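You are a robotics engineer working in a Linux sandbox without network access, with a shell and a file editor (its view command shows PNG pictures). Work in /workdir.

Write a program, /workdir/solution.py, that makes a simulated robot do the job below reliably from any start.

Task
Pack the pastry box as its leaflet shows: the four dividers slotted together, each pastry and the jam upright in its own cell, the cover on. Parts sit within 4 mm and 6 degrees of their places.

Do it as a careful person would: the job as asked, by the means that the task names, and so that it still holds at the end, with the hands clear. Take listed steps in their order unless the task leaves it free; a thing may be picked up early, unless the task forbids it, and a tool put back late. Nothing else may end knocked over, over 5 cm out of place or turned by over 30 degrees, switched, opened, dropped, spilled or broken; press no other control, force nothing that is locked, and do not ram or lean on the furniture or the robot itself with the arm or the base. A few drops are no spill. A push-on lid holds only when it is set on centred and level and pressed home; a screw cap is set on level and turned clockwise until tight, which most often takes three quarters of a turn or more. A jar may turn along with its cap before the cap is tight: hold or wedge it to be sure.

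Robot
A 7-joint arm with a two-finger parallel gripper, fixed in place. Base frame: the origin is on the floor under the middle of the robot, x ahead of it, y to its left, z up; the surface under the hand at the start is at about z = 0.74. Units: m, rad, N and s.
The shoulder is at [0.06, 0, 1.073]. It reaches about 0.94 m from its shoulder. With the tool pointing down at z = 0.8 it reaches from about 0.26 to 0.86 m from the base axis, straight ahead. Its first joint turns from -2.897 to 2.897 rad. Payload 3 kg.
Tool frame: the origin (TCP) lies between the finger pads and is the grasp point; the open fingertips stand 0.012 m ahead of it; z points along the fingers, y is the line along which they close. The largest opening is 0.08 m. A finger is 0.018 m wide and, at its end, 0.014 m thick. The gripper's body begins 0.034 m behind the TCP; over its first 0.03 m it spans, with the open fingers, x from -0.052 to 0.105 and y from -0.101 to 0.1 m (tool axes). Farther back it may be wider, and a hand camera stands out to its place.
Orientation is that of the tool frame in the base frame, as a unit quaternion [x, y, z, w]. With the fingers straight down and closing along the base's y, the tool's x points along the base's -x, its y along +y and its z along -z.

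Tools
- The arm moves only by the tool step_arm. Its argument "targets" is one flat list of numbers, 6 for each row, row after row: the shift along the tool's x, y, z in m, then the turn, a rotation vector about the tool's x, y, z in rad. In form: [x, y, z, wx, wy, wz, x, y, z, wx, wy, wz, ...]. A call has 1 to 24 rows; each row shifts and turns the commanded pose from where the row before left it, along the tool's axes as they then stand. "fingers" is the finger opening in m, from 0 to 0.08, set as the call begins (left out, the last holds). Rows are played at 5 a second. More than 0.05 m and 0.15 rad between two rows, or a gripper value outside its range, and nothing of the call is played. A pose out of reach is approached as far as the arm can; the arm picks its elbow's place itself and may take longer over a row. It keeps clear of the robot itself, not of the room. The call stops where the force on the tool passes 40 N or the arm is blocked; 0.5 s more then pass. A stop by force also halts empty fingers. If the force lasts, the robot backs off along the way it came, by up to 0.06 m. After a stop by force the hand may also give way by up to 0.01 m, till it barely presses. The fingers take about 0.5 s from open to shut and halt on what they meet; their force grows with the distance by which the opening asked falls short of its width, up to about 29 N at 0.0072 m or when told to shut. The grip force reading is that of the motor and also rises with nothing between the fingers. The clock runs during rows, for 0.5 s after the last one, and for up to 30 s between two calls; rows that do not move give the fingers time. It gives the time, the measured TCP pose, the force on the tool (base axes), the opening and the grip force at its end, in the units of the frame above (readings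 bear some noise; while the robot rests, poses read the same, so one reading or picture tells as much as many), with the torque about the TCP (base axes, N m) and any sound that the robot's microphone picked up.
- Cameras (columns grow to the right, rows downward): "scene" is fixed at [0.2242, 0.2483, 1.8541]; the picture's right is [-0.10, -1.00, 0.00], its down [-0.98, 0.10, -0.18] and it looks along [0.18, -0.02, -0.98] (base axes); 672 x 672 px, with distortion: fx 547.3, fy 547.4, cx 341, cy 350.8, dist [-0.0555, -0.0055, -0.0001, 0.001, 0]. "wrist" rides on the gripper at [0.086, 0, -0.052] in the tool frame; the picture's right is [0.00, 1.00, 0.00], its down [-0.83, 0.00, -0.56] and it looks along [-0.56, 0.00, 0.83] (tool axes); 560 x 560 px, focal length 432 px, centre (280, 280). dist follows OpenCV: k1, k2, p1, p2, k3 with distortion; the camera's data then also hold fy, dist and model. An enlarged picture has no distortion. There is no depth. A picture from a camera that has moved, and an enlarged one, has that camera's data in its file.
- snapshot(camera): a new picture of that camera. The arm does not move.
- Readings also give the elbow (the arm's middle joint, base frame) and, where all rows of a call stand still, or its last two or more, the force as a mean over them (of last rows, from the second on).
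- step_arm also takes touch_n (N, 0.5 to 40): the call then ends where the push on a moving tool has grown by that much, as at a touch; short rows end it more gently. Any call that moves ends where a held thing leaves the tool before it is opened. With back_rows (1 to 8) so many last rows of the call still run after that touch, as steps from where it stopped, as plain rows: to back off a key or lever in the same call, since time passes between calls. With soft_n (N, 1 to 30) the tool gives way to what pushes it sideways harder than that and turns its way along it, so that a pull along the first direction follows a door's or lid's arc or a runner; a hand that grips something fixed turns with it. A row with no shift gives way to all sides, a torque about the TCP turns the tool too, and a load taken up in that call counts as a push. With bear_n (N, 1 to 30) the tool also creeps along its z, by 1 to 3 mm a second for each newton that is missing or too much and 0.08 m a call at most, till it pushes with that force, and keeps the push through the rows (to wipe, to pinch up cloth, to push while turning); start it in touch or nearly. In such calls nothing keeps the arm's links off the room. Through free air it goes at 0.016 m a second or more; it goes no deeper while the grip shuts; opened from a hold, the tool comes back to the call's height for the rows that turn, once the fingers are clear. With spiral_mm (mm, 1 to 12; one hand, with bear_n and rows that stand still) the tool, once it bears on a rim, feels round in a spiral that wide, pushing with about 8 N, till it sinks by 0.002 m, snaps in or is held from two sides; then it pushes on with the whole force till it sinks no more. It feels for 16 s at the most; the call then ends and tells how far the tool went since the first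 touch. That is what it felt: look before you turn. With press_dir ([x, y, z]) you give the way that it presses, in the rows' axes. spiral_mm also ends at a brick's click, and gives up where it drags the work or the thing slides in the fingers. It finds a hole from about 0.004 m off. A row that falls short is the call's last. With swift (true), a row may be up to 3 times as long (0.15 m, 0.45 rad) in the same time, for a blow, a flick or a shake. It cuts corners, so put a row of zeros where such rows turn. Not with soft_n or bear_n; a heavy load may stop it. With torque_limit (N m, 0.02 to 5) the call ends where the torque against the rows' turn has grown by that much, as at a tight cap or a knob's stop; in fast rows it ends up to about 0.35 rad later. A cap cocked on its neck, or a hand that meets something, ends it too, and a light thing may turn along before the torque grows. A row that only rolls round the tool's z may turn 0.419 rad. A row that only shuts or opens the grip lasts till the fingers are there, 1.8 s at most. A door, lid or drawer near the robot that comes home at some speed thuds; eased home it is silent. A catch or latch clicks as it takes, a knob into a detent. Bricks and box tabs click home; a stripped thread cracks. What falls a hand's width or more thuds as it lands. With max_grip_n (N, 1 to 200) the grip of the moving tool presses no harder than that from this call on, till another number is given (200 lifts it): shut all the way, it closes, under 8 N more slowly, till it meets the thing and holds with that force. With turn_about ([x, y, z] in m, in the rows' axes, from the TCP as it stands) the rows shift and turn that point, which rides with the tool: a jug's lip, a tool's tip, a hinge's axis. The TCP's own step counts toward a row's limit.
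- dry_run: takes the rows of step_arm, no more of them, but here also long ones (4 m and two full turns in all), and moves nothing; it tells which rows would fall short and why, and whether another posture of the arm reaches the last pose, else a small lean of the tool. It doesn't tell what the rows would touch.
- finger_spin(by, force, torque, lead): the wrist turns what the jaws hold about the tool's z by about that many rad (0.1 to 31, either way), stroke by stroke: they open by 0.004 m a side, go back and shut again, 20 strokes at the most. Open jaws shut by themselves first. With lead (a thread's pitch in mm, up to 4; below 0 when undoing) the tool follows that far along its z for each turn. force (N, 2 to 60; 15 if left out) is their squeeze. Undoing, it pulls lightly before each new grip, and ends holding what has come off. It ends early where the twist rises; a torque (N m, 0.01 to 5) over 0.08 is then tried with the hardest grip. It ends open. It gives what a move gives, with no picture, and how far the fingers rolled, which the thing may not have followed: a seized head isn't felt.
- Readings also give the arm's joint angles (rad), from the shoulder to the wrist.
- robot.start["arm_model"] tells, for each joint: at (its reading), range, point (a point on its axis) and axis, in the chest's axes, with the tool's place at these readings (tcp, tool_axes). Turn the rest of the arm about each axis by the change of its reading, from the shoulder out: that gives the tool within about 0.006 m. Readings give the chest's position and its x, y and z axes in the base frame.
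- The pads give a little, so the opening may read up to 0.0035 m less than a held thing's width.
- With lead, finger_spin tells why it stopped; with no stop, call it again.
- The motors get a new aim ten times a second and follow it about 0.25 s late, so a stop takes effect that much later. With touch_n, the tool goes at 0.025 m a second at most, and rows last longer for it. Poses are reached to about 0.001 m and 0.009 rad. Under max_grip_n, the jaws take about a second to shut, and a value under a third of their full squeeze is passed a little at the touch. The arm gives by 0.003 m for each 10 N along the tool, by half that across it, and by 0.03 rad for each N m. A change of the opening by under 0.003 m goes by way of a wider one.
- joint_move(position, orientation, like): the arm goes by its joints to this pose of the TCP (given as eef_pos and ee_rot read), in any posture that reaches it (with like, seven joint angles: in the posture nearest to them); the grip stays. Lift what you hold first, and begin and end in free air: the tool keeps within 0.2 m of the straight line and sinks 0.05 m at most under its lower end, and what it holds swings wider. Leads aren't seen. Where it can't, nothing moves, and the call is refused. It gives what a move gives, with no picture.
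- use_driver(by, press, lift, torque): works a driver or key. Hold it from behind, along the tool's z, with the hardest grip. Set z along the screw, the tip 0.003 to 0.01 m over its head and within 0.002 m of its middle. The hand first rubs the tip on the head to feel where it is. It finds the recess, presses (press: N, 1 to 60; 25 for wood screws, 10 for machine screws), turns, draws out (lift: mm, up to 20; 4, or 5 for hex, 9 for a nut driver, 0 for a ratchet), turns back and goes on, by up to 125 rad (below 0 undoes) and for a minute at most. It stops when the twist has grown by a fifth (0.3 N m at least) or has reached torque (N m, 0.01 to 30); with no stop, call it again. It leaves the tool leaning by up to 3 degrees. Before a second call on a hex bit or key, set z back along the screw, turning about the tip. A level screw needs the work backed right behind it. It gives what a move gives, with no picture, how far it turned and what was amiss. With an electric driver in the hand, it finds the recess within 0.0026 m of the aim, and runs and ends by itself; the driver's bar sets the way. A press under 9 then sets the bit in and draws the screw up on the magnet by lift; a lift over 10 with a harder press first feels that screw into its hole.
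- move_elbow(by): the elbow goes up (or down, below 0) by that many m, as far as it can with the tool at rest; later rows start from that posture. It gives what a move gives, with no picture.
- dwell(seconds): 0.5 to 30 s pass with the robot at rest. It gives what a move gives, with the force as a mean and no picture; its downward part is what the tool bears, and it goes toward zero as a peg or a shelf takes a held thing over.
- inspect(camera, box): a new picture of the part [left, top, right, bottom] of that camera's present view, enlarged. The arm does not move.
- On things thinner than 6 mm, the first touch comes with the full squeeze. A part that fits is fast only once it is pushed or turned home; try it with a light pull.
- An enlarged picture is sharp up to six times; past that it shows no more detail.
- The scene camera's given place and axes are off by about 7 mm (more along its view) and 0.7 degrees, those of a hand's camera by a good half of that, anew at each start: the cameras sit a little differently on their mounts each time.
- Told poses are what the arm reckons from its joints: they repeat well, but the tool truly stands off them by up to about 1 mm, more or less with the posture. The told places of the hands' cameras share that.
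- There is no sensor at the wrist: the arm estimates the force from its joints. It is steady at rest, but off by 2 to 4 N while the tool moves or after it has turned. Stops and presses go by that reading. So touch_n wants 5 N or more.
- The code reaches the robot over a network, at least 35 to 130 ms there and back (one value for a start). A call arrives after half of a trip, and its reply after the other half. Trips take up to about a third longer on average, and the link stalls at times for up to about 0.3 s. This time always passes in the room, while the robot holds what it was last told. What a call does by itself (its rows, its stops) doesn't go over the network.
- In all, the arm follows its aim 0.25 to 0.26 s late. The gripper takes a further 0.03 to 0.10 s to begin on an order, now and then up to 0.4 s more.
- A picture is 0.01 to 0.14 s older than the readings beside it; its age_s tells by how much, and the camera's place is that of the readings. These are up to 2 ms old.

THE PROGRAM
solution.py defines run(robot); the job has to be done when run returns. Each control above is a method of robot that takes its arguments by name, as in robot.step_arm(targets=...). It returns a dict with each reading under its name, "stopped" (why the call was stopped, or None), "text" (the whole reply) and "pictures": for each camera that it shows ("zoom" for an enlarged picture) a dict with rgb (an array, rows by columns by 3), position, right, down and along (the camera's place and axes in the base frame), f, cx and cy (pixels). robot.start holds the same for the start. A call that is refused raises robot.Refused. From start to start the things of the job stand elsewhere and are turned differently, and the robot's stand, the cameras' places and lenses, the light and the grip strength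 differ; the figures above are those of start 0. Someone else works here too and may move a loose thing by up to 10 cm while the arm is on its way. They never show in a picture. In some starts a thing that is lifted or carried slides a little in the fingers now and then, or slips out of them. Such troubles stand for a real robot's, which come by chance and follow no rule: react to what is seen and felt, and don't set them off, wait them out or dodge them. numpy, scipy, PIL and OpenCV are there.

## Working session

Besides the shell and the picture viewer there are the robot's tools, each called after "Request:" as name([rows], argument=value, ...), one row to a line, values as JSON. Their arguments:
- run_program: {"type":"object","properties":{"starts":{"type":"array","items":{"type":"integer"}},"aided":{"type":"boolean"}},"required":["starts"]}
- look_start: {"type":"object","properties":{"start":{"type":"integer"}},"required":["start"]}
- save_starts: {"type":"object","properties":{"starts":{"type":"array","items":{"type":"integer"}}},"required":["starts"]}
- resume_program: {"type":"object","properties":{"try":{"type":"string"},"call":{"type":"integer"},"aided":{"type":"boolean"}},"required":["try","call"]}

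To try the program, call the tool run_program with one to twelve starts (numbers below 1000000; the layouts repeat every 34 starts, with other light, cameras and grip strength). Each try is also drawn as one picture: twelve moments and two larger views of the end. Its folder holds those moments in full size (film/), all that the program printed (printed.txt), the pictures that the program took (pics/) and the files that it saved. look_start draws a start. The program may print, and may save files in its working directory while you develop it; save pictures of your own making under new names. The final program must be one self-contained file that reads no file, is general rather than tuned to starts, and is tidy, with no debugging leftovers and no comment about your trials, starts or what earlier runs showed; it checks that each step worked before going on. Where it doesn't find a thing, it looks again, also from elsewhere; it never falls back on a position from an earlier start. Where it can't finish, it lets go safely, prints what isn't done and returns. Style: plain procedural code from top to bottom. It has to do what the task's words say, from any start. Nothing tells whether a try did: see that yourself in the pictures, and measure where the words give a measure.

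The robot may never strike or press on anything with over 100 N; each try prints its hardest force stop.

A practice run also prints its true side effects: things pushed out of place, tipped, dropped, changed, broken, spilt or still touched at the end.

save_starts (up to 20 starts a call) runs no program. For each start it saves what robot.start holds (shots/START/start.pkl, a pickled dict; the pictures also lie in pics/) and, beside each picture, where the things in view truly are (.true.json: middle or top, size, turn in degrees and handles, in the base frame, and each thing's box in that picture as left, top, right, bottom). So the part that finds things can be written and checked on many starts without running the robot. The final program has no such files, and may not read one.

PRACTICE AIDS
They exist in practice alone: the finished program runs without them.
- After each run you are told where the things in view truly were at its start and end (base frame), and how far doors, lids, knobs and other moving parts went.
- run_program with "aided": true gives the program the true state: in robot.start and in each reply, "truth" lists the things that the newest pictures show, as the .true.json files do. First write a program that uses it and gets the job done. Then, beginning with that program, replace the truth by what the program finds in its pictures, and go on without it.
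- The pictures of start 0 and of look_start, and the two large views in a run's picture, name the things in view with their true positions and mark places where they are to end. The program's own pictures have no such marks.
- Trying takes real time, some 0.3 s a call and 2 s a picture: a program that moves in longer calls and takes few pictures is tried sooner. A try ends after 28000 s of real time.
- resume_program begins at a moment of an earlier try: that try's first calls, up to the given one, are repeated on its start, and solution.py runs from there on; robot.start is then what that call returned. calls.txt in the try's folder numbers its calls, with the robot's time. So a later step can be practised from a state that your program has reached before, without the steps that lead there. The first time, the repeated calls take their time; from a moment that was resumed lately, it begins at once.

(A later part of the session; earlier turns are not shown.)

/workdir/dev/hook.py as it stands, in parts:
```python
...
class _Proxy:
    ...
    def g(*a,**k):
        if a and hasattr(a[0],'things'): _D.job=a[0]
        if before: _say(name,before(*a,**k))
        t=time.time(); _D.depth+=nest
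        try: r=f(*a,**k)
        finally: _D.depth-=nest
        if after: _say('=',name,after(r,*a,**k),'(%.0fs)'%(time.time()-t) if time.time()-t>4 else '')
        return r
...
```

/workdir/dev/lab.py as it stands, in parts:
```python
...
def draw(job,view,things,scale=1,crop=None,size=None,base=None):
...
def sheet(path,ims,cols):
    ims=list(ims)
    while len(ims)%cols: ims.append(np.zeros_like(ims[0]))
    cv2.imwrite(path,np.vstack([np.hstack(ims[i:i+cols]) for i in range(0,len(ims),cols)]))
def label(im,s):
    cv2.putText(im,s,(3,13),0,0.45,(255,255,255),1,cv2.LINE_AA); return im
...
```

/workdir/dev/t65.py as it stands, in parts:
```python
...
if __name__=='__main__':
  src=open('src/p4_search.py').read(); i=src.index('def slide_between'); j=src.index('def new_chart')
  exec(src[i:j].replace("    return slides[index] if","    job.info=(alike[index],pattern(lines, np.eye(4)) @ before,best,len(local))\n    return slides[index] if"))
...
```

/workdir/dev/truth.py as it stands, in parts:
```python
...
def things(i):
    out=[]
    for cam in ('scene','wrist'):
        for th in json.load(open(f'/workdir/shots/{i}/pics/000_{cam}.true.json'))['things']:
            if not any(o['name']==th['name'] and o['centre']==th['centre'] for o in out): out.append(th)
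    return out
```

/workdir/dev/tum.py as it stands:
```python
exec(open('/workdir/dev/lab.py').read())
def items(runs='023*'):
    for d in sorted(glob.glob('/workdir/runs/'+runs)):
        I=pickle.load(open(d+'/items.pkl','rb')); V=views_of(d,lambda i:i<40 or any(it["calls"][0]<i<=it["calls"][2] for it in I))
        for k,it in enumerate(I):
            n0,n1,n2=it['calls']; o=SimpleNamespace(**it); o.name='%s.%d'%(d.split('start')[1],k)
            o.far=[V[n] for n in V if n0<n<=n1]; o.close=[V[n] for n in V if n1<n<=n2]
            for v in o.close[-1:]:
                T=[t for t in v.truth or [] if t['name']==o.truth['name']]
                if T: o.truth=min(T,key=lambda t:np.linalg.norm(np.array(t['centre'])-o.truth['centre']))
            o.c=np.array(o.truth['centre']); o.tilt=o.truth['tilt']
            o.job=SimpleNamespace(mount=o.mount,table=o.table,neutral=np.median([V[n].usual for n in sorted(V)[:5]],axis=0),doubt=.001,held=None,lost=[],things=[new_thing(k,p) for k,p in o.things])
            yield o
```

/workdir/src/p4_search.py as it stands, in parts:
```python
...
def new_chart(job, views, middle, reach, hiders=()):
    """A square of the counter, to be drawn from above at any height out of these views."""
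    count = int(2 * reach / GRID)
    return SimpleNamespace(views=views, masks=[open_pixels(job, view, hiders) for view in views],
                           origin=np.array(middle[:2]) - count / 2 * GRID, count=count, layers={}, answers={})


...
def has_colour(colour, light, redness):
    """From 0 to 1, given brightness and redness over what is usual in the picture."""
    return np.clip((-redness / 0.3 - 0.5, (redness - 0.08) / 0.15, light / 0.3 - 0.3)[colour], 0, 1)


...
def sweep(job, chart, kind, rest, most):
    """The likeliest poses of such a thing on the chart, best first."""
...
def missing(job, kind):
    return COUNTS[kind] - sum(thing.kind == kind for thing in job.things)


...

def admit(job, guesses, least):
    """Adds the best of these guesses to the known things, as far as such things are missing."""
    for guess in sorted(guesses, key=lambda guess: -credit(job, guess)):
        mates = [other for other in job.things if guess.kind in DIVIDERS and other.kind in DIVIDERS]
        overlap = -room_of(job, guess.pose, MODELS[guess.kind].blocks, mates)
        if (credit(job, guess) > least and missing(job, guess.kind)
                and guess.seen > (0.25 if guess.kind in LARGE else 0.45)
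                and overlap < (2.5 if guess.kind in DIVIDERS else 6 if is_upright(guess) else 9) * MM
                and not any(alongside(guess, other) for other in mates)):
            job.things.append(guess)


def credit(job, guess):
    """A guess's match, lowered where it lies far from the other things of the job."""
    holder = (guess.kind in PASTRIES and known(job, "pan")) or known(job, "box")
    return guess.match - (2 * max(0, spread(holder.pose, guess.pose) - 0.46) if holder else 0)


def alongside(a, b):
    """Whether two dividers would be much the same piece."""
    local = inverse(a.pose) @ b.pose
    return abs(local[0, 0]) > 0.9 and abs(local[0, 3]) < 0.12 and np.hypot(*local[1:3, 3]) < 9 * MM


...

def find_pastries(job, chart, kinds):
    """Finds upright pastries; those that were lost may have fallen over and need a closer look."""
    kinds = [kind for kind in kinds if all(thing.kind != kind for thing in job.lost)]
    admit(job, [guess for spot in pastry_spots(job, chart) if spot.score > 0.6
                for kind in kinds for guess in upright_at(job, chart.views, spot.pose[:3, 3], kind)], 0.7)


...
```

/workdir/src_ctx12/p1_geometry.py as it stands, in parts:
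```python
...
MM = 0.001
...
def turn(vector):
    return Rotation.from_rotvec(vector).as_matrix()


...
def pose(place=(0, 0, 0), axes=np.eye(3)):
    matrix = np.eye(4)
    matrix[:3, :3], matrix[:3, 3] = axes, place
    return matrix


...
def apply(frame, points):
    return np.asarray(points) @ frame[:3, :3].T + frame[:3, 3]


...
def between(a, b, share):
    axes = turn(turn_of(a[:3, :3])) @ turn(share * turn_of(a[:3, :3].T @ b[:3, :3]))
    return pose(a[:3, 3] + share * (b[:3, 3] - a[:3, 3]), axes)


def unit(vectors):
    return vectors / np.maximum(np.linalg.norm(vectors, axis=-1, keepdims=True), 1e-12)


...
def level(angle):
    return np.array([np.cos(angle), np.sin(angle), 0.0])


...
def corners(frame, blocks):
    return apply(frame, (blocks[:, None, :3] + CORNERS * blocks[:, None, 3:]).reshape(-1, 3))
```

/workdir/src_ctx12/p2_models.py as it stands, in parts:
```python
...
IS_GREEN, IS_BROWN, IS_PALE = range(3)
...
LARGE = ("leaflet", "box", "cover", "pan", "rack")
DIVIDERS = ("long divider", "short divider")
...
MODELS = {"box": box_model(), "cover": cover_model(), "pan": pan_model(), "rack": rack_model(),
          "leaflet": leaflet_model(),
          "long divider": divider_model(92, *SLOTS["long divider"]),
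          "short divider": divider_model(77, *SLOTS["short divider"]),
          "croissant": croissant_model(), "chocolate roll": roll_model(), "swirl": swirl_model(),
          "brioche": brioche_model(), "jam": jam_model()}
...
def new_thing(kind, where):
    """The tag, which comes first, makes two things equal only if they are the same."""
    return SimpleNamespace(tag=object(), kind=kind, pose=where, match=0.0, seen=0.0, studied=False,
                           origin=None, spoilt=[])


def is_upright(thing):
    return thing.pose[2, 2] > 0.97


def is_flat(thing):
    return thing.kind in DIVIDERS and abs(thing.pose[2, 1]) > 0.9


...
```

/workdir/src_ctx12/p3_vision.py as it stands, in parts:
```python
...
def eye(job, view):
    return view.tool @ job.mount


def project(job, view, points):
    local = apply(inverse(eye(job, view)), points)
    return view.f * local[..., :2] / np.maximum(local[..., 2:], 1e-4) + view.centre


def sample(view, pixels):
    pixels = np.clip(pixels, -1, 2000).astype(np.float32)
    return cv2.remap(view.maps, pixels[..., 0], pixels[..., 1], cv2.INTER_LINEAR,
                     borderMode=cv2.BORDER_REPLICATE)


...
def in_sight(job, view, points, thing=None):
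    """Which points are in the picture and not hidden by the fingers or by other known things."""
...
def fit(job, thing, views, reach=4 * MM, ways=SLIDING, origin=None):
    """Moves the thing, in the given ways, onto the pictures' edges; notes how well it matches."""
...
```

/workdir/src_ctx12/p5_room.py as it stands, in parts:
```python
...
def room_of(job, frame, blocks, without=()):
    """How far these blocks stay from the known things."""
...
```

Request:
run_program(starts=[0,1,2,4,7,9,12,14,18,20,24,29], aided=true)

```text
start 0: the program ran to its end; ended at 267 s after 127 calls; force stops 0; side effects: none; picture: runs/028_start0/film.png
truly, at the start (base frame, m): pastry box middle [0.475, 0.412, 0.752], turned -45.0 degrees; long divider middle [0.289, 0.581, 0.752], turned -45.0 degrees; short divider middle [0.336, 0.619, 0.752], turned -45.0 degrees; long divider middle [0.315, 0.598, 0.752], turned -45.0 degrees; short divider middle [0.357, 0.64, 0.752], turned -45.0 degrees; mini chocolate roll middle [0.48, 0.045, 0.755], turned 37.0 degrees; mini cinnamon swirl middle [0.385, 0.275, 0.755], turned 16.0 degrees; mini croissant middle [0.34, 0.211, 0.756], turned -3.0 degrees; mini brioche middle [0.834, 0.157, 0.759], turned 75.0 degrees; mini jam pot middle [0.677, -0.013, 0.761], turned -83.0 degrees; mini brioche middle [0.595, 0.1, 0.761], turned 8.0 degrees; mini croissant middle [0.594, 0.218, 0.757], turned -6.0 degrees; mini cinnamon swirl middle [0.54, -0.026, 0.755], turned -25.0 degrees; mini chocolate roll middle [0.776, 0.207, 0.755], turned -155.0 degrees; box cover middle [0.15, 0.5, 0.779], turned 154.0 degrees; pastry pan middle [0.617, 0.14, 0.753], turned -45.0 degrees
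truly, at the end (base frame, m): pastry box middle [0.475, 0.412, 0.752], turned -45.0 degrees; long divider middle [0.287, 0.581, 0.755], turned -47.0 degrees; short divider middle [0.336, 0.619, 0.752], turned -45.0 degrees; long divider middle [0.316, 0.597, 0.752], turned -45.0 degrees; short divider middle [0.486, 0.447, 0.764], turned -45.0 degrees; mini chocolate roll middle [0.48, 0.045, 0.755], turned 37.0 degrees; mini cinnamon swirl middle [0.385, 0.275, 0.755], turned 16.0 degrees; mini croissant middle [0.34, 0.211, 0.756], turned -3.0 degrees; mini brioche middle [0.834, 0.157, 0.759], turned 75.0 degrees; mini jam pot middle [0.677, -0.013, 0.761], turned -83.0 degrees; mini brioche middle [0.595, 0.1, 0.761], turned 8.0 degrees; mini croissant middle [0.594, 0.218, 0.757], turned -6.0 degrees; mini cinnamon swirl middle [0.54, -0.026, 0.755], turned -25.0 degrees; mini chocolate roll middle [0.776, 0.207, 0.755], turned -155.0 degrees; box cover middle [0.15, 0.5, 0.779], turned 154.0 degrees; leaflet middle [0.627, 0.608, 0.873], turned -54.0 degrees
Stopped: done
Not in place: long divider, long divider, short divider, short divider, croissant, swirl, chocolate roll, brioche, jam, brioche, chocolate roll, swirl, croissant, cover

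start 1: the program ran to its end; ended at 177 s after 77 calls; force stops 0; side effects: none; picture: runs/028_start1/film.png
truly, at the start (base frame, m): pastry box middle [0.435, 0.373, 0.752], turned -10.0 degrees; long divider middle [0.293, 0.576, 0.752], turned -45.0 degrees; short divider middle [0.336, 0.619, 0.752], turned -45.0 degrees; long divider middle [0.315, 0.598, 0.752], turned -45.0 degrees; short divider middle [0.357, 0.64, 0.752], turned -45.0 degrees; mini chocolate roll middle [0.284, 0.276, 0.755], turned 64.0 degrees; mini cinnamon swirl middle [0.827, 0.233, 0.755], turned -48.0 degrees; mini croissant middle [0.397, 0.14, 0.756], turned 51.0 degrees; mini brioche middle [0.709, 0.107, 0.761], turned -59.0 degrees; mini jam pot middle [0.663, 0.192, 0.762], turned 159.0 degrees; mini brioche middle [0.527, -0.016, 0.759], turned 131.0 degrees; mini croissant middle [0.559, 0.193, 0.757], turned -1.0 degrees; mini cinnamon swirl middle [0.675, -0.004, 0.755], turned -175.0 degrees; mini chocolate roll middle [0.578, -0.052, 0.755], turned -124.0 degrees; box cover middle [0.16, 0.505, 0.78], turned 85.0 degrees; pastry pan middle [0.617, 0.14, 0.753], turned -45.0 degrees
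truly, at the end (base frame, m): pastry box middle [0.435, 0.373, 0.752], turned -10.0 degrees; long divider middle [0.293, 0.576, 0.752], turned -45.0 degrees; short divider middle [0.336, 0.619, 0.752], turned -45.0 degrees; long divider middle [0.427, 0.433, 0.765], turned -15.0 degrees; short divider middle [0.357, 0.64, 0.752], turned -45.0 degrees; mini chocolate roll middle [0.284, 0.276, 0.755], turned 64.0 degrees; mini cinnamon swirl middle [0.827, 0.233, 0.755], turned -48.0 degrees; mini croissant middle [0.397, 0.14, 0.756], turned 51.0 degrees; mini brioche middle [0.709, 0.107, 0.761], turned -59.0 degrees; mini jam pot middle [0.663, 0.192, 0.762], turned 159.0 degrees; mini brioche middle [0.527, -0.016, 0.759], turned 131.0 degrees; mini croissant middle [0.559, 0.193, 0.757], turned -1.0 degrees; mini cinnamon swirl middle [0.675, -0.004, 0.755], turned -175.0 degrees; mini chocolate roll middle [0.578, -0.052, 0.755], turned -124.0 degrees; box cover middle [0.16, 0.505, 0.78], turned 85.0 degrees; leaflet middle [0.644, 0.581, 0.873], turned -40.0 degrees
Stopped: done
Not in place: long divider, long divider, short divider, short divider, croissant, swirl, chocolate roll, brioche, jam, brioche, chocolate roll, swirl, croissant, cover

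start 2: the program ran to its end; ended at 368 s after 179 calls; force stops 0; side effects: none; picture: runs/028_start2/film.png
truly, at the start (base frame, m): pastry box middle [0.427, 0.41, 0.752], turned -44.0 degrees; long divider middle [0.293, 0.647, 0.752], turned -45.0 degrees; short divider middle [0.336, 0.689, 0.752], turned -45.0 degrees; long divider middle [0.428, 0.67, 0.75], turned -45.0 degrees; short divider middle [0.357, 0.711, 0.752], turned -45.0 degrees; mini chocolate roll middle [0.241, 0.383, 0.755], turned 60.0 degrees; mini cinnamon swirl middle [0.506, 0.211, 0.756], turned -100.0 degrees; mini croissant middle [0.574, 0.173, 0.757], turned -9.0 degrees; mini brioche middle [0.585, 0.468, 0.759], turned 62.0 degrees; mini jam pot middle [0.614, 0.106, 0.762], turned -45.0 degrees; mini brioche middle [0.474, 0.113, 0.759], turned -76.0 degrees; mini croissant middle [0.599, 0.015, 0.756], turned -75.0 degrees; mini cinnamon swirl middle [0.757, 0.115, 0.755], turned -81.0 degrees; mini chocolate roll middle [0.581, 0.285, 0.757], turned -122.0 degrees; box cover middle [0.166, 0.562, 0.779], turned 116.0 degrees; feed shelf middle [0.03, 0.709, 0.75], turned 45.0 degrees
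truly, at the end (base frame, m): pastry box middle [0.427, 0.411, 0.752], turned -44.0 degrees; long divider middle [0.446, 0.429, 0.753], turned -44.0 degrees; short divider middle [0.373, 0.6, 0.756], turned -76.0 degrees; long divider middle [0.409, 0.392, 0.753], turned -44.0 degrees; short divider middle [0.365, 0.685, 0.756], turned -54.0 degrees; mini chocolate roll middle [0.241, 0.383, 0.755], turned 60.0 degrees; mini cinnamon swirl middle [0.506, 0.211, 0.756], turned -100.0 degrees; mini croissant middle [0.574, 0.173, 0.757], turned -9.0 degrees; mini brioche middle [0.585, 0.468, 0.759], turned 62.0 degrees; mini jam pot middle [0.614, 0.106, 0.762], turned -45.0 degrees; mini brioche middle [0.474, 0.113, 0.759], turned -76.0 degrees; mini croissant middle [0.599, 0.015, 0.756], turned -75.0 degrees; mini cinnamon swirl middle [0.757, 0.115, 0.755], turned -81.0 degrees; mini chocolate roll middle [0.581, 0.285, 0.757], turned -122.0 degrees; box cover middle [0.166, 0.562, 0.779], turned 116.0 degrees; crank handle middle [0.162, 0.821, 0.75], turned 45.0 degrees
Stopped: done
Not in place: short divider, short divider, croissant, swirl, chocolate roll, brioche, jam, brioche, chocolate roll, swirl, croissant, cover

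start 4: the program ran to its end; ended at 190 s after 79 calls; force stops 0; side effects: none; picture: runs/028_start4/film.png
truly, at the start (base frame, m): pastry box middle [0.239, 0.438, 0.752], turned 72.0 degrees; long divider middle [0.114, 0.719, 0.75], turned -43.0 degrees; short divider middle [0.194, 0.76, 0.752], turned -45.0 degrees; long divider middle [0.173, 0.739, 0.752], turned -45.0 degrees; short divider middle [0.216, 0.781, 0.752], turned -45.0 degrees; mini chocolate roll middle [0.291, 0.21, 0.755], turned 177.0 degrees; mini cinnamon swirl middle [0.358, 0.281, 0.756], turned -4.0 degrees; mini croissant middle [0.507, 0.112, 0.756], turned -36.0 degrees; mini brioche middle [0.392, 0.136, 0.759], turned 162.0 degrees; mini jam pot middle [0.662, 0.388, 0.761], turned -171.0 degrees; mini brioche middle [0.437, 0.076, 0.759], turned 140.0 degrees; mini croissant middle [0.523, 0.373, 0.757], turned -62.0 degrees; mini cinnamon swirl middle [0.507, 0.257, 0.756], turned -177.0 degrees; mini chocolate roll middle [0.479, 0.488, 0.755], turned 53.0 degrees; box cover middle [-0.021, 0.663, 0.779], turned 46.0 degrees; pastry pan middle [0.475, 0.281, 0.753], turned -45.0 degrees
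truly, at the end (base frame, m): pastry box middle [0.239, 0.438, 0.752], turned 72.0 degrees; long divider middle [0.114, 0.719, 0.75], turned -43.0 degrees; short divider middle [0.194, 0.76, 0.752], turned -45.0 degrees; long divider middle [0.211, 0.513, 0.769], turned -94.0 degrees; short divider middle [0.216, 0.781, 0.752], turned -45.0 degrees; mini chocolate roll middle [0.291, 0.21, 0.755], turned 177.0 degrees; mini cinnamon swirl middle [0.358, 0.281, 0.756], turned -4.0 degrees; mini croissant middle [0.507, 0.112, 0.756], turned -36.0 degrees; mini brioche middle [0.392, 0.136, 0.759], turned 162.0 degrees; mini jam pot middle [0.662, 0.388, 0.761], turned -171.0 degrees; mini brioche middle [0.437, 0.076, 0.759], turned 140.0 degrees; mini croissant middle [0.523, 0.373, 0.757], turned -62.0 degrees; mini cinnamon swirl middle [0.507, 0.257, 0.756], turned -177.0 degrees; mini chocolate roll middle [0.479, 0.488, 0.755], turned 53.0 degrees; box cover middle [-0.021, 0.663, 0.779], turned 46.0 degrees; leaflet middle [0.515, 0.674, 0.873], turned -41.0 degrees
Stopped: done
Not in place: long divider, long divider, short divider, short divider, croissant, swirl, chocolate roll, brioche, jam, brioche, chocolate roll, swirl, croissant, cover

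start 7: the program ran to its end; ended at 330 s after 163 calls; force stops 0; side effects: none; picture: runs/028_start7/film.png
truly, at the start (base frame, m): pastry box middle [0.401, 0.339, 0.752], turned -129.0 degrees; long divider middle [0.293, 0.647, 0.752], turned -45.0 degrees; short divider middle [0.336, 0.689, 0.752], turned -45.0 degrees; long divider middle [0.315, 0.668, 0.752], turned -45.0 degrees; short divider middle [0.357, 0.711, 0.752], turned -45.0 degrees; mini chocolate roll middle [0.436, 0.167, 0.755], turned 87.0 degrees; mini cinnamon swirl middle [0.404, 0.548, 0.755], turned -147.0 degrees; mini croissant middle [0.741, 0.303, 0.756], turned 101.0 degrees; mini brioche middle [0.622, 0.123, 0.761], turned 96.0 degrees; mini jam pot middle [0.685, 0.076, 0.761], turned -26.0 degrees; mini brioche middle [0.579, 0.42, 0.759], turned 36.0 degrees; mini croissant middle [0.563, 0.031, 0.756], turned 114.0 degrees; mini cinnamon swirl middle [0.683, 0.167, 0.756], turned 134.0 degrees; mini chocolate roll middle [0.507, 0.496, 0.755], turned 151.0 degrees; box cover middle [0.186, 0.524, 0.779], turned -90.0 degrees; pastry pan middle [0.617, 0.211, 0.753], turned -45.0 degrees
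truly, at the end (base frame, m): pastry box middle [0.401, 0.339, 0.752], turned -129.0 degrees; long divider middle [0.295, 0.645, 0.755], turned -46.0 degrees; short divider middle [0.382, 0.366, 0.753], turned -126.0 degrees; long divider middle [0.422, 0.322, 0.753], turned -129.0 degrees; short divider middle [0.358, 0.705, 0.758], turned -46.0 degrees; mini chocolate roll middle [0.436, 0.167, 0.755], turned 87.0 degrees; mini croissant middle [0.741, 0.303, 0.756], turned 101.0 degrees; mini brioche middle [0.622, 0.123, 0.761], turned 96.0 degrees; mini jam pot middle [0.685, 0.076, 0.761], turned -26.0 degrees; mini brioche middle [0.579, 0.42, 0.759], turned 36.0 degrees; mini croissant middle [0.563, 0.031, 0.756], turned 114.0 degrees; mini cinnamon swirl middle [0.683, 0.167, 0.756], turned 134.0 degrees; mini chocolate roll middle [0.507, 0.496, 0.755], turned 151.0 degrees; box cover middle [0.186, 0.524, 0.779], turned -90.0 degrees; pastry pan middle [0.617, 0.211, 0.753], turned -45.0 degrees; leaflet middle [0.659, 0.626, 0.873], turned -54.0 degrees
Stopped: done
Not in place: long divider, short divider, short divider, croissant, swirl, chocolate roll, brioche, jam, brioche, chocolate roll, swirl, croissant, cover

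start 9: the program ran to its end; ended at 342 s after 166 calls; force stops 0; side effects: none; picture: runs/028_start9/film.png
truly, at the start (base frame, m): pastry box middle [0.428, 0.357, 0.752], turned -42.0 degrees; long divider middle [0.293, 0.576, 0.752], turned -45.0 degrees; short divider middle [0.336, 0.619, 0.752], turned -45.0 degrees; long divider middle [0.315, 0.598, 0.752], turned -45.0 degrees; short divider middle [0.357, 0.64, 0.752], turned -45.0 degrees; mini chocolate roll middle [0.56, -0.046, 0.755], turned -146.0 degrees; mini cinnamon swirl middle [0.347, 0.228, 0.755], turned 177.0 degrees; mini croissant middle [0.702, 0.011, 0.756], turned -143.0 degrees; mini brioche middle [0.626, 0.352, 0.759], turned 21.0 degrees; mini jam pot middle [0.623, 0.252, 0.762], turned 91.0 degrees; mini brioche middle [0.395, 0.171, 0.759], turned -77.0 degrees; mini croissant middle [0.76, 0.271, 0.756], turned 6.0 degrees; mini cinnamon swirl middle [0.617, 0.14, 0.756], turned 5.0 degrees; mini chocolate roll middle [0.541, 0.101, 0.757], turned -159.0 degrees; box cover middle [0.21, 0.47, 0.779], turned 31.0 degrees
truly, at the end (base frame, m): pastry box middle [0.428, 0.357, 0.752], turned -42.0 degrees; long divider middle [0.368, 0.501, 0.767], turned -43.0 degrees; long divider middle [0.372, 0.525, 0.757], turned -44.0 degrees; short divider middle [0.435, 0.392, 0.756], turned -41.0 degrees; mini chocolate roll middle [0.56, -0.046, 0.755], turned -146.0 degrees; mini cinnamon swirl middle [0.347, 0.228, 0.755], turned 177.0 degrees; mini croissant middle [0.702, 0.011, 0.756], turned -143.0 degrees; mini brioche middle [0.626, 0.352, 0.759], turned 21.0 degrees; mini jam pot middle [0.623, 0.252, 0.762], turned 91.0 degrees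; mini brioche middle [0.395, 0.171, 0.759], turned -77.0 degrees; mini croissant middle [0.76, 0.271, 0.756], turned 6.0 degrees; mini cinnamon swirl middle [0.617, 0.14, 0.756], turned 5.0 degrees; mini chocolate roll middle [0.541, 0.101, 0.757], turned -159.0 degrees; box cover middle [0.21, 0.47, 0.779], turned 31.0 degrees; leaflet middle [0.593, 0.593, 0.873], turned -48.0 degrees; pastry pan middle [0.617, 0.14, 0.753], turned -45.0 degrees
Stopped: done
Not in place: long divider, long divider, short divider, short divider, croissant, swirl, chocolate roll, brioche, jam, brioche, chocolate roll, swirl, croissant, cover

start 12: the program ran to its end; ended at 229 s after 98 calls; force stops 0; side effects: none; picture: runs/028_start12/film.png
truly, at the start (base frame, m): pastry box middle [0.467, 0.375, 0.752], turned -45.0 degrees; long divider middle [0.305, 0.584, 0.75], turned -45.0 degrees; short divider middle [0.371, 0.654, 0.752], turned -45.0 degrees; long divider middle [0.35, 0.633, 0.752], turned -45.0 degrees; short divider middle [0.392, 0.675, 0.752], turned -45.0 degrees; mini chocolate roll middle [0.425, 0.209, 0.755], turned 156.0 degrees; mini cinnamon swirl middle [0.327, 0.3, 0.755], turned 146.0 degrees; mini croissant middle [0.629, 0.4, 0.756], turned 138.0 degrees; mini brioche middle [0.613, 0.078, 0.761], turned 113.0 degrees; mini jam pot middle [0.722, 0.125, 0.762], turned 151.0 degrees; mini brioche middle [0.56, 0.023, 0.759], turned -179.0 degrees; mini croissant middle [0.82, 0.287, 0.756], turned 51.0 degrees; mini cinnamon swirl middle [0.613, 0.258, 0.756], turned 4.0 degrees; mini chocolate roll middle [0.757, 0.178, 0.757], turned -37.0 degrees; box cover middle [0.226, 0.485, 0.779], turned -130.0 degrees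; pastry pan middle [0.652, 0.175, 0.753], turned -45.0 degrees
truly, at the end (base frame, m): pastry box middle [0.467, 0.375, 0.752], turned -45.0 degrees; long divider middle [0.474, 0.41, 0.765], turned -45.0 degrees; short divider middle [0.371, 0.654, 0.752], turned -45.0 degrees; long divider middle [0.414, 0.568, 0.748], turned -43.0 degrees; short divider middle [0.392, 0.675, 0.752], turned -45.0 degrees; mini chocolate roll middle [0.425, 0.209, 0.755], turned 156.0 degrees; mini cinnamon swirl middle [0.327, 0.3, 0.755], turned 146.0 degrees; mini croissant middle [0.629, 0.4, 0.756], turned 138.0 degrees; mini jam pot middle [0.722, 0.125, 0.762], turned 151.0 degrees; mini croissant middle [0.82, 0.287, 0.756], turned 51.0 degrees; mini cinnamon swirl middle [0.613, 0.258, 0.756], turned 4.0 degrees; mini chocolate roll middle [0.757, 0.178, 0.757], turned -37.0 degrees; box cover middle [0.226, 0.485, 0.779], turned -130.0 degrees; leaflet middle [0.689, 0.623, 0.873], turned -47.0 degrees; pastry pan middle [0.652, 0.175, 0.753], turned -45.0 degrees
Stopped: done
Not in place: long divider, long divider, short divider, short divider, croissant, swirl, chocolate roll, brioche, jam, brioche, chocolate roll, swirl, croissant, cover

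start 14: the program ran to its end; ended at 350 s after 176 calls; force stops 0; side effects: none; picture: runs/028_start14/film.png
truly, at the start (base frame, m): pastry box middle [0.413, 0.502, 0.752], turned -38.0 degrees; long divider middle [0.203, 0.606, 0.75], turned -54.0 degrees; short divider middle [0.265, 0.689, 0.752], turned -45.0 degrees; long divider middle [0.217, 0.693, 0.752], turned -49.0 degrees; short divider middle [0.286, 0.711, 0.752], turned -45.0 degrees; mini chocolate roll middle [0.547, 0.323, 0.757], turned -114.0 degrees; mini cinnamon swirl middle [0.665, 0.334, 0.755], turned 16.0 degrees; mini croissant middle [0.33, 0.185, 0.756], turned 147.0 degrees; mini brioche middle [0.251, 0.437, 0.759], turned 22.0 degrees; mini jam pot middle [0.593, 0.016, 0.761], turned -65.0 degrees; mini brioche middle [0.583, 0.141, 0.761], turned 58.0 degrees; mini croissant middle [0.357, 0.268, 0.756], turned -6.0 degrees; mini cinnamon swirl middle [0.459, 0.218, 0.756], turned 124.0 degrees; mini chocolate roll middle [0.535, 0.086, 0.757], turned -137.0 degrees; box cover middle [0.097, 0.519, 0.779], turned -49.0 degrees; pastry pan middle [0.546, 0.211, 0.753], turned -45.0 degrees
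truly, at the end (base frame, m): pastry box middle [0.414, 0.501, 0.752], turned -38.0 degrees; long divider middle [0.398, 0.48, 0.753], turned -38.0 degrees; short divider middle [0.375, 0.547, 0.774], turned -115.0 degrees; long divider middle [0.43, 0.522, 0.753], turned -38.0 degrees; short divider middle [0.281, 0.698, 0.749], turned -47.0 degrees; mini chocolate roll middle [0.547, 0.323, 0.757], turned -114.0 degrees; mini cinnamon swirl middle [0.665, 0.334, 0.755], turned 16.0 degrees; mini croissant middle [0.33, 0.185, 0.756], turned 147.0 degrees; mini brioche middle [0.251, 0.437, 0.759], turned 22.0 degrees; mini jam pot middle [0.593, 0.016, 0.761], turned -65.0 degrees; mini brioche middle [0.583, 0.141, 0.761], turned 58.0 degrees; mini croissant middle [0.357, 0.268, 0.756], turned -6.0 degrees; mini cinnamon swirl middle [0.459, 0.218, 0.756], turned 124.0 degrees; mini chocolate roll middle [0.535, 0.086, 0.757], turned -137.0 degrees; box cover middle [0.097, 0.519, 0.779], turned -49.0 degrees; leaflet middle [0.594, 0.645, 0.873], turned -44.0 degrees
Stopped: done
Not in place: short divider, short divider, croissant, swirl, chocolate roll, brioche, jam, brioche, chocolate roll, swirl, croissant, cover

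start 18: the program ran to its end; ended at 249 s after 120 calls; force stops 0; side effects: none; picture: runs/028_start18/film.png
truly, at the start (base frame, m): pastry box middle [0.534, 0.235, 0.752], turned 92.0 degrees; long divider middle [0.615, 0.5, 0.752], turned -90.0 degrees; short divider middle [0.675, 0.5, 0.752], turned -90.0 degrees; long divider middle [0.645, 0.5, 0.752], turned -90.0 degrees; short divider middle [0.705, 0.5, 0.752], turned -90.0 degrees; mini chocolate roll middle [0.71, -0.16, 0.755], turned 18.0 degrees; mini cinnamon swirl middle [0.698, 0.086, 0.755], turned -1.0 degrees; mini croissant middle [0.677, 0.267, 0.756], turned -94.0 degrees; mini brioche middle [0.374, 0.159, 0.759], turned 178.0 degrees; mini jam pot middle [0.727, -0.095, 0.761], turned -94.0 degrees; mini brioche middle [0.373, 0.029, 0.759], turned 174.0 degrees; mini croissant middle [0.503, 0.059, 0.757], turned -143.0 degrees; mini cinnamon swirl middle [0.612, 0.013, 0.756], turned 31.0 degrees; mini chocolate roll middle [0.489, -0.094, 0.757], turned 175.0 degrees; box cover middle [0.478, 0.466, 0.779], turned 4.0 degrees; pastry pan middle [0.525, -0.022, 0.753], turned -90.0 degrees
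truly, at the end (base frame, m): pastry box middle [0.534, 0.235, 0.752], turned 92.0 degrees; long divider middle [0.56, 0.236, 0.753], turned -87.0 degrees; short divider middle [0.549, 0.219, 0.774], turned -173.0 degrees; long divider middle [0.508, 0.235, 0.753], turned -87.0 degrees; short divider middle [0.705, 0.5, 0.752], turned -90.0 degrees; mini chocolate roll middle [0.71, -0.16, 0.755], turned 18.0 degrees; mini cinnamon swirl middle [0.698, 0.086, 0.755], turned -1.0 degrees; mini croissant middle [0.677, 0.267, 0.756], turned -94.0 degrees; mini brioche middle [0.374, 0.159, 0.759], turned 178.0 degrees; mini jam pot middle [0.727, -0.095, 0.761], turned -94.0 degrees; mini brioche middle [0.373, 0.029, 0.759], turned 174.0 degrees; mini croissant middle [0.503, 0.059, 0.757], turned -143.0 degrees; mini cinnamon swirl middle [0.612, 0.013, 0.756], turned 31.0 degrees; mini chocolate roll middle [0.489, -0.094, 0.757], turned 175.0 degrees; box cover middle [0.478, 0.466, 0.779], turned 4.0 degrees; pastry pan middle [0.525, -0.022, 0.753], turned -90.0 degrees
Stopped: done
Not in place: short divider, short divider, croissant, swirl, chocolate roll, brioche, jam, brioche, chocolate roll, swirl, croissant, cover

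start 20: the program ran to its end; ended at 220 s after 100 calls; force stops 0; side effects: none; picture: runs/028_start20/film.png
truly, at the start (base frame, m): pastry box middle [0.266, 0.462, 0.752], turned -152.0 degrees; long divider middle [0.169, 0.701, 0.752], turned -45.0 degrees; short divider middle [0.194, 0.76, 0.752], turned -45.0 degrees; long divider middle [0.173, 0.739, 0.752], turned -45.0 degrees; short divider middle [0.216, 0.781, 0.752], turned -45.0 degrees; mini chocolate roll middle [0.438, 0.216, 0.757], turned -69.0 degrees; mini cinnamon swirl middle [0.46, 0.086, 0.755], turned -83.0 degrees; mini croissant middle [0.436, 0.541, 0.756], turned 63.0 degrees; mini brioche middle [0.288, 0.233, 0.759], turned -80.0 degrees; mini jam pot middle [0.379, 0.14, 0.761], turned -3.0 degrees; mini brioche middle [0.65, 0.356, 0.759], turned 26.0 degrees; mini croissant middle [0.552, 0.129, 0.756], turned 77.0 degrees; mini cinnamon swirl middle [0.678, 0.442, 0.755], turned 156.0 degrees; mini chocolate roll middle [0.517, 0.342, 0.757], turned -143.0 degrees; box cover middle [0.048, 0.639, 0.779], turned 137.0 degrees; pastry pan middle [0.475, 0.281, 0.753], turned -45.0 degrees
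truly, at the end (base frame, m): pastry box middle [0.266, 0.462, 0.752], turned -152.0 degrees; long divider middle [0.169, 0.701, 0.752], turned -45.0 degrees; short divider middle [0.194, 0.76, 0.752], turned -45.0 degrees; long divider middle [0.272, 0.481, 0.765], turned 18.0 degrees; short divider middle [0.216, 0.781, 0.752], turned -45.0 degrees; mini cinnamon swirl middle [0.46, 0.086, 0.755], turned -83.0 degrees; mini croissant middle [0.436, 0.541, 0.756], turned 63.0 degrees; mini brioche middle [0.288, 0.233, 0.759], turned -80.0 degrees; mini brioche middle [0.65, 0.356, 0.759], turned 26.0 degrees; mini croissant middle [0.552, 0.129, 0.756], turned 77.0 degrees; mini cinnamon swirl middle [0.678, 0.442, 0.755], turned 156.0 degrees; mini chocolate roll middle [0.517, 0.342, 0.757], turned -143.0 degrees; box cover middle [0.048, 0.639, 0.779], turned 137.0 degrees; leaflet middle [0.45, 0.756, 0.873], turned -47.0 degrees; pastry pan middle [0.475, 0.281, 0.753], turned -45.0 degrees
Stopped: done
Not in place: long divider, long divider, short divider, short divider, croissant, swirl, chocolate roll, brioche, jam, brioche, chocolate roll, swirl, croissant, cover

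start 24: the program ran to its end; ended at 231 s after 103 calls; force stops 0; side effects: none; picture: runs/028_start24/film.png
truly, at the start (base frame, m): pastry box middle [0.519, 0.32, 0.752], turned -130.0 degrees; long divider middle [0.368, 0.573, 0.752], turned -45.0 degrees; short divider middle [0.407, 0.619, 0.752], turned -45.0 degrees; long divider middle [0.385, 0.598, 0.752], turned -45.0 degrees; short divider middle [0.428, 0.64, 0.752], turned -45.0 degrees; mini chocolate roll middle [0.704, 0.154, 0.757], turned -138.0 degrees; mini cinnamon swirl middle [0.786, 0.17, 0.756], turned -84.0 degrees; mini croissant middle [0.691, 0.267, 0.757], turned -123.0 degrees; mini brioche middle [0.45, 0.144, 0.759], turned -59.0 degrees; mini jam pot middle [0.718, 0.072, 0.762], turned -98.0 degrees; mini brioche middle [0.912, 0.249, 0.759], turned 46.0 degrees; mini croissant middle [0.827, 0.058, 0.756], turned 64.0 degrees; mini cinnamon swirl middle [0.771, 0.004, 0.755], turned 149.0 degrees; mini chocolate roll middle [0.611, -0.025, 0.755], turned 157.0 degrees; box cover middle [0.285, 0.445, 0.779], turned -73.0 degrees; feed shelf middle [0.1, 0.638, 0.75], turned 45.0 degrees
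truly, at the end (base frame, m): pastry box middle [0.519, 0.32, 0.752], turned -130.0 degrees; long divider middle [0.517, 0.363, 0.766], turned -113.0 degrees; short divider middle [0.407, 0.619, 0.752], turned -45.0 degrees; long divider middle [0.434, 0.542, 0.758], turned -63.0 degrees; short divider middle [0.428, 0.64, 0.752], turned -45.0 degrees; mini chocolate roll middle [0.704, 0.154, 0.757], turned -138.0 degrees; mini cinnamon swirl middle [0.786, 0.17, 0.756], turned -84.0 degrees; mini croissant middle [0.691, 0.267, 0.757], turned -123.0 degrees; mini brioche middle [0.45, 0.144, 0.759], turned -59.0 degrees; mini jam pot middle [0.718, 0.072, 0.762], turned -98.0 degrees; mini brioche middle [0.912, 0.249, 0.759], turned 46.0 degrees; mini croissant middle [0.827, 0.058, 0.756], turned 64.0 degrees; mini cinnamon swirl middle [0.771, 0.004, 0.755], turned 149.0 degrees; mini chocolate roll middle [0.611, -0.025, 0.755], turned 157.0 degrees; box cover middle [0.285, 0.445, 0.779], turned -73.0 degrees; leaflet middle [0.7, 0.59, 0.873], turned -39.0 degrees
Stopped: done
Not in place: long divider, long divider, short divider, short divider, croissant, swirl, chocolate roll, brioche, jam, brioche, chocolate roll, swirl, croissant, cover

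start 29: the program ran to its end; ended at 191 s after 85 calls; force stops 0; side effects: none; picture: runs/028_start29/film.png
truly, at the start (base frame, m): pastry box middle [0.36, 0.37, 0.752], turned 84.0 degrees; long divider middle [0.229, 0.607, 0.75], turned -46.0 degrees; short divider middle [0.301, 0.654, 0.752], turned -45.0 degrees; long divider middle [0.279, 0.633, 0.752], turned -45.0 degrees; short divider middle [0.322, 0.675, 0.752], turned -45.0 degrees; mini chocolate roll middle [0.519, 0.204, 0.757], turned 0.0 degrees; mini cinnamon swirl middle [0.823, 0.253, 0.755], turned -110.0 degrees; mini croissant middle [0.577, 0.286, 0.757], turned 147.0 degrees; mini brioche middle [0.433, 0.078, 0.759], turned 133.0 degrees; mini jam pot middle [0.556, -0.04, 0.761], turned -113.0 degrees; mini brioche middle [0.602, 0.189, 0.761], turned 152.0 degrees; mini croissant middle [0.514, 0.108, 0.757], turned -52.0 degrees; mini cinnamon swirl middle [0.506, 0.006, 0.755], turned 35.0 degrees; mini chocolate roll middle [0.686, 0.178, 0.757], turned -37.0 degrees; box cover middle [0.143, 0.518, 0.779], turned -41.0 degrees
truly, at the end (base frame, m): pastry box middle [0.36, 0.37, 0.752], turned 84.0 degrees; long divider middle [0.229, 0.607, 0.75], turned -46.0 degrees; long divider middle [0.331, 0.44, 0.77], turned -82.0 degrees; short divider middle [0.322, 0.675, 0.752], turned -45.0 degrees; mini chocolate roll middle [0.519, 0.204, 0.757], turned 0.0 degrees; mini cinnamon swirl middle [0.823, 0.253, 0.755], turned -110.0 degrees; mini croissant middle [0.577, 0.286, 0.757], turned 147.0 degrees; mini brioche middle [0.433, 0.078, 0.759], turned 133.0 degrees; mini jam pot middle [0.556, -0.04, 0.761], turned -113.0 degrees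; mini brioche middle [0.602, 0.189, 0.761], turned 152.0 degrees; mini croissant middle [0.514, 0.108, 0.757], turned -52.0 degrees; mini cinnamon swirl middle [0.506, 0.006, 0.755], turned 35.0 degrees; mini chocolate roll middle [0.686, 0.178, 0.757], turned -37.0 degrees; box cover middle [0.143, 0.518, 0.779], turned -41.0 degrees; leaflet middle [0.678, 0.513, 0.873], turned -46.0 degrees; feed shelf middle [-0.006, 0.673, 0.75], turned 45.0 degrees
Stopped: done
Not in place: long divider, long divider, short divider, short divider, croissant, swirl, chocolate roll, brioche, jam, brioche, chocolate roll, swirl, croissant, cover
```

```bash
cd /workdir && cat > dev/t70.py <<'E'
exec(open('/workdir/dev/tum.py').read())
ims=[]
for o in items('028*'):
    v=max(o.close or o.far,key=lambda v:in_sight(o.job,v,o.c[None]).sum()+np.abs(unit(eye(o.job,v)[:3,3]-o.c)@level(np.radians(o.truth['yaw']+90))))
    ims.append(label(draw(o.job,v,[],crop=(o.c,.11),size=250),'%s %s t%d z%.0f-%.0f'%(o.name,o.kind[:1],o.tilt,*(np.array(o.truth['foot_top_z'])*1000-740))))
sheet('view/a.png',ims,6)
E
timeout 300 python dev/t70.py
```

```text
(no output)
```

View /workdir/view/a.png

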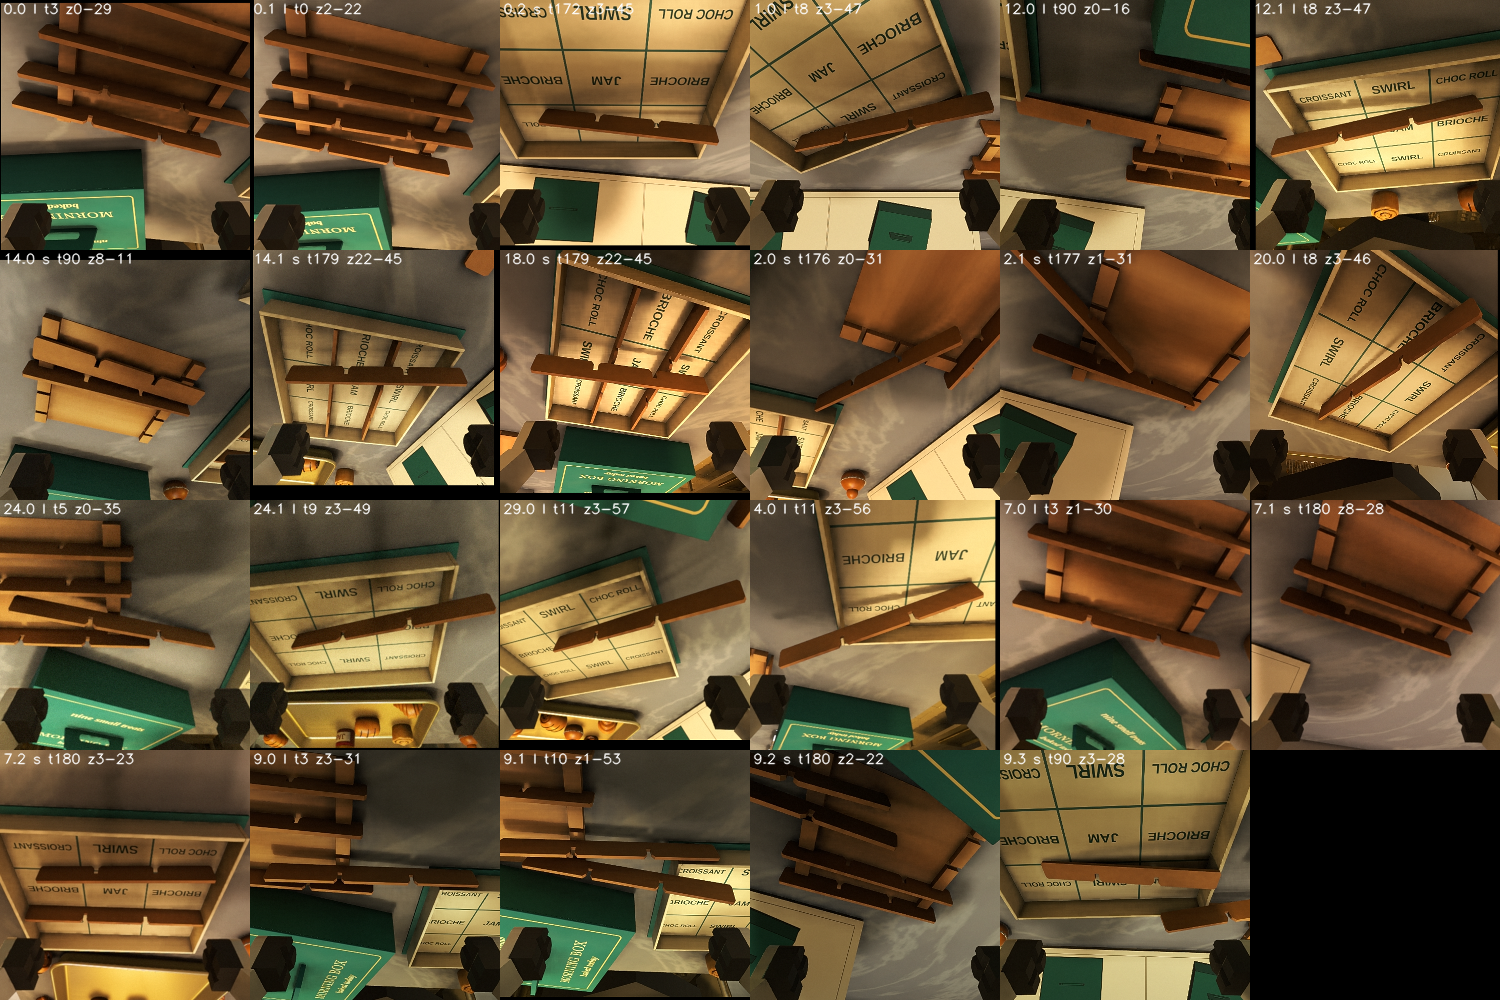

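```bash
cd /workdir && python - <<'E'
import sys; sys.path.insert(0,'dev'); from ed import *
sub('src/p4_search.py','''def find_pastries(job, chart, kinds):''','''def fit_fallen(job, thing, views, reaches):
    """Fits a divider that may be tilted, and lowers its match as far as it is hidden or not brown."""
    for reach in reaches:
        fit(job, thing, views, reach * MM, np.kron(np.eye(2), thing.pose[:3, :3].T)[[0, 1, 2, 4, 5]])
    spine = apply(thing.pose, np.linspace(-0.95, 0.95, 24)[:, None] * MODELS[thing.kind].size * X + 5 * MM * Z)
    redness = np.concatenate([sample(view, project(job, view, spine)[None])[0, in_sight(job, view, spine, thing), 1]
                              for view in views] + [[0]])
    thing.match *= has_colour(IS_BROWN, 0, redness - job.neutral[1] - 0.12).mean() * min(1, thing.seen / 0.75)
    return thing


def fallen_dividers(job, chart, kind):
    """Dividers of this kind, upright or flat, that may have come down on top of other things; the best first."""
    guesses = [fit_fallen(job, guess, chart.views, (12, 4))
               for rest in MODELS[kind].rests for rise, pitch in ((4, 0), (12, 0.15), (22, 0))
               for guess in sweep(job, chart, kind, pose(rise * MM * Z, turn(pitch * Y)) @ rest, 8)
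               if has_room(job, guess, 12 * MM)]
    return sorted((guess for guess in guesses if has_room(job, guess)), key=lambda guess: -guess.match)


def find_pastries(job, chart, kinds):''')
between('src/p4_search.py','def admit(job','def credit(','''def has_room(job, guess, play=0):
    """Whether a guess keeps out of the counter and of the known things, and repeats none of them."""
    mates = [other for other in job.things if guess.kind in DIVIDERS and other.kind in DIVIDERS]
    overlap = -room_of(job, guess.pose, MODELS[guess.kind].blocks, mates)
    if guess.kind in DIVIDERS:
        overlap = max(overlap, job.table - corners(guess.pose, MODELS[guess.kind].blocks)[:, 2].min())
    return (overlap - play < (2.5 if guess.kind in DIVIDERS else 6 if is_upright(guess) else 9) * MM
            and not any(alongside(guess, other) for other in mates))


def admit(job, guesses, least):
    """Adds the best of these guesses to the known things, as far as such things are missing."""
    for guess in sorted(guesses, key=lambda guess: -credit(job, guess)):
        in_view = 0.25 if guess.kind in LARGE else 0.7 if is_flat(guess) else 0.45
        if credit(job, guess) > least and missing(job, guess.kind) and guess.seen > in_view and has_room(job, guess):
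            job.things.append(guess)


''')
E
cat > dev/t71.py <<'E'
exec(open('/workdir/dev/tum.py').read())
def s(g,o):
    ext=corners(g.pose,MODELS[g.kind].blocks)[:,2]-o.job.table; d=g.pose[:3,3]-o.c+(0,0,.74-o.job.table); a=level(np.radians(o.truth['yaw']))
    return 'm%.2f %s e[%.0f %.0f %.0f] z%.0f-%.0f'%(g.match,'F' if is_flat(g) else 'U',d@a/MM,d@np.cross(Z,a)/MM,d[2]/MM,ext.min()/MM,ext.max()/MM)
for o in items(sys.argv[1]):
    job=o.job; t0=time.time()
    chart=new_chart(job,o.far,o.last[:3,3],.25,[t for t in job.things if t.kind in('leaflet','cover')])
    G=fallen_dividers(job,chart,o.kind); t1=time.time()-t0
    good=[g for g in G if np.linalg.norm(g.pose[:3,3]-o.c)<.02]; bad=[g for g in G if np.linalg.norm(g.pose[:3,3]-o.c)>.05]
    C=sorted((fit_fallen(job,new_thing(g.kind,g.pose),o.close,(8,3)) for g in good[:6]),key=lambda g:-g.match)
    print('%-4s t%3d z%.0f-%.0f'%(o.name,o.tilt,*(np.array(o.truth['foot_top_z'])*1000-740)),'|',s(G[0],o) if G else '-','| bad %.2f'%max([0]+[g.match for g in bad]),'| close',s(C[0],o) if C else '-',len(o.close),'%.0fs'%t1,flush=True)
E
export OMP_NUM_THREADS=1 OPENBLAS_NUM_THREADS=1; (timeout 560 python dev/t71.py '028_start[012]*' > /tmp/c.txt 2>&1 &) ; timeout 560 python dev/t71.py '028_start[3-9]*'; while pgrep -f t71.py >/dev/null; do sleep 2; done; cat /tmp/c.txt
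```

```text
4.0  t 11 z3-56 | m0.30 U e[59 0 -3] z14-38 | bad 0.30 | close m0.16 F e[-3 8 -0] z24-33 4 4s
7.0  t  3 z1-30 | m0.57 U e[-1 -0 -0] z1-29 | bad 0.34 | close m0.65 U e[-1 -0 0] z1-30 4 4s
7.1  t180 z8-28 | m0.62 U e[-1 -0 1] z7-32 | bad 0.38 | close m0.68 U e[-0 -0 -0] z8-28 4 4s
7.2  t180 z3-23 | m0.53 U e[-3 55 20] z17-49 | bad 0.53 | close m0.67 U e[-1 -1 -0] z3-23 4 4s
9.0  t  3 z3-31 | m0.61 U e[1 -0 -2] z0-30 | bad 0.41 | close m0.65 U e[0 0 -0] z3-31 4 4s
9.1  t 10 z1-53 | m0.54 U e[-2 -1 7] z21-46 | bad 0.53 | close m0.67 U e[-0 -1 0] z1-53 4 4s
9.2  t180 z2-22 | m0.51 U e[1 -1 10] z11-33 | bad 0.08 | close m0.75 U e[-1 -0 0] z2-22 4 3s
9.3  t 90 z3-28 | m0.78 F e[-1 -0 -0] z3-28 | bad 0.45 | close m0.72 F e[-1 -1 -0] z3-28 4 3s
0.0  t  3 z0-29 | m0.40 U e[8 30 11] z9-42 | bad 0.28 | close m0.71 U e[1 -0 -0] z0-29 4 4s
0.1  t  0 z2-22 | m0.51 U e[-1 -0 -1] z1-21 | bad 0.24 | close m0.67 U e[-0 -1 0] z2-22 4 3s
0.2  t172 z3-45 | m0.41 F e[0 5 0] z22-26 | bad 0.35 | close m0.62 U e[-1 -0 -0] z3-45 4 4s
1.0  t  8 z3-47 | m0.59 U e[-0 1 -0] z2-48 | bad 0.23 | close m0.75 U e[-1 1 -0] z3-47 4 4s
12.0 t 90 z0-16 | m0.68 F e[0 1 0] z0-16 | bad 0.41 | close m0.67 F e[0 1 -0] z-0-16 4 4s
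12.1 t  8 z3-47 | m0.22 F e[-153 68 -6] z13-25 | bad 0.22 | close m0.40 F e[19 7 -9] z5-26 4 4s
14.0 t 90 z8-11 | m0.71 F e[-0 0 1] z8-12 | bad 0.37 | close m0.62 F e[-0 1 1] z8-11 4 3s
14.1 t179 z22-45 | m0.12 F e[43 34 1] z23-48 | bad 0.12 | close - 4 3s
18.0 t179 z22-45 | m0.64 U e[-0 -0 -2] z21-43 | bad 0.02 | close m0.73 U e[0 0 -0] z22-45 4 3s
2.0  t176 z0-31 | m0.73 U e[-0 0 1] z1-33 | bad 0.38 | close m0.80 U e[0 0 -0] z-0-31 4 3s
2.1  t177 z1-31 | m0.68 U e[-0 -1 4] z6-35 | bad 0.65 | close m0.74 U e[-1 0 -0] z1-31 4 4s
20.0 t  8 z3-46 | m0.54 U e[-1 -1 -2] z1-45 | bad 0.24 | close m0.77 U e[-1 -1 -1] z3-46 4 4s
24.0 t  5 z0-35 | m0.72 U e[0 -0 -1] z1-33 | bad 0.37 | close m0.61 U e[1 -0 -0] z-0-36 4 4s
24.1 t  9 z3-49 | m0.38 U e[30 -0 -5] z8-34 | bad 0.10 | close m0.06 F e[3 -16 3] z25-33 4 4s
29.0 t 11 z3-57 | m0.58 U e[-1 -2 -0] z6-54 | bad 0.20 | close m0.61 U e[-0 -2 -0] z3-57 4 4s
```

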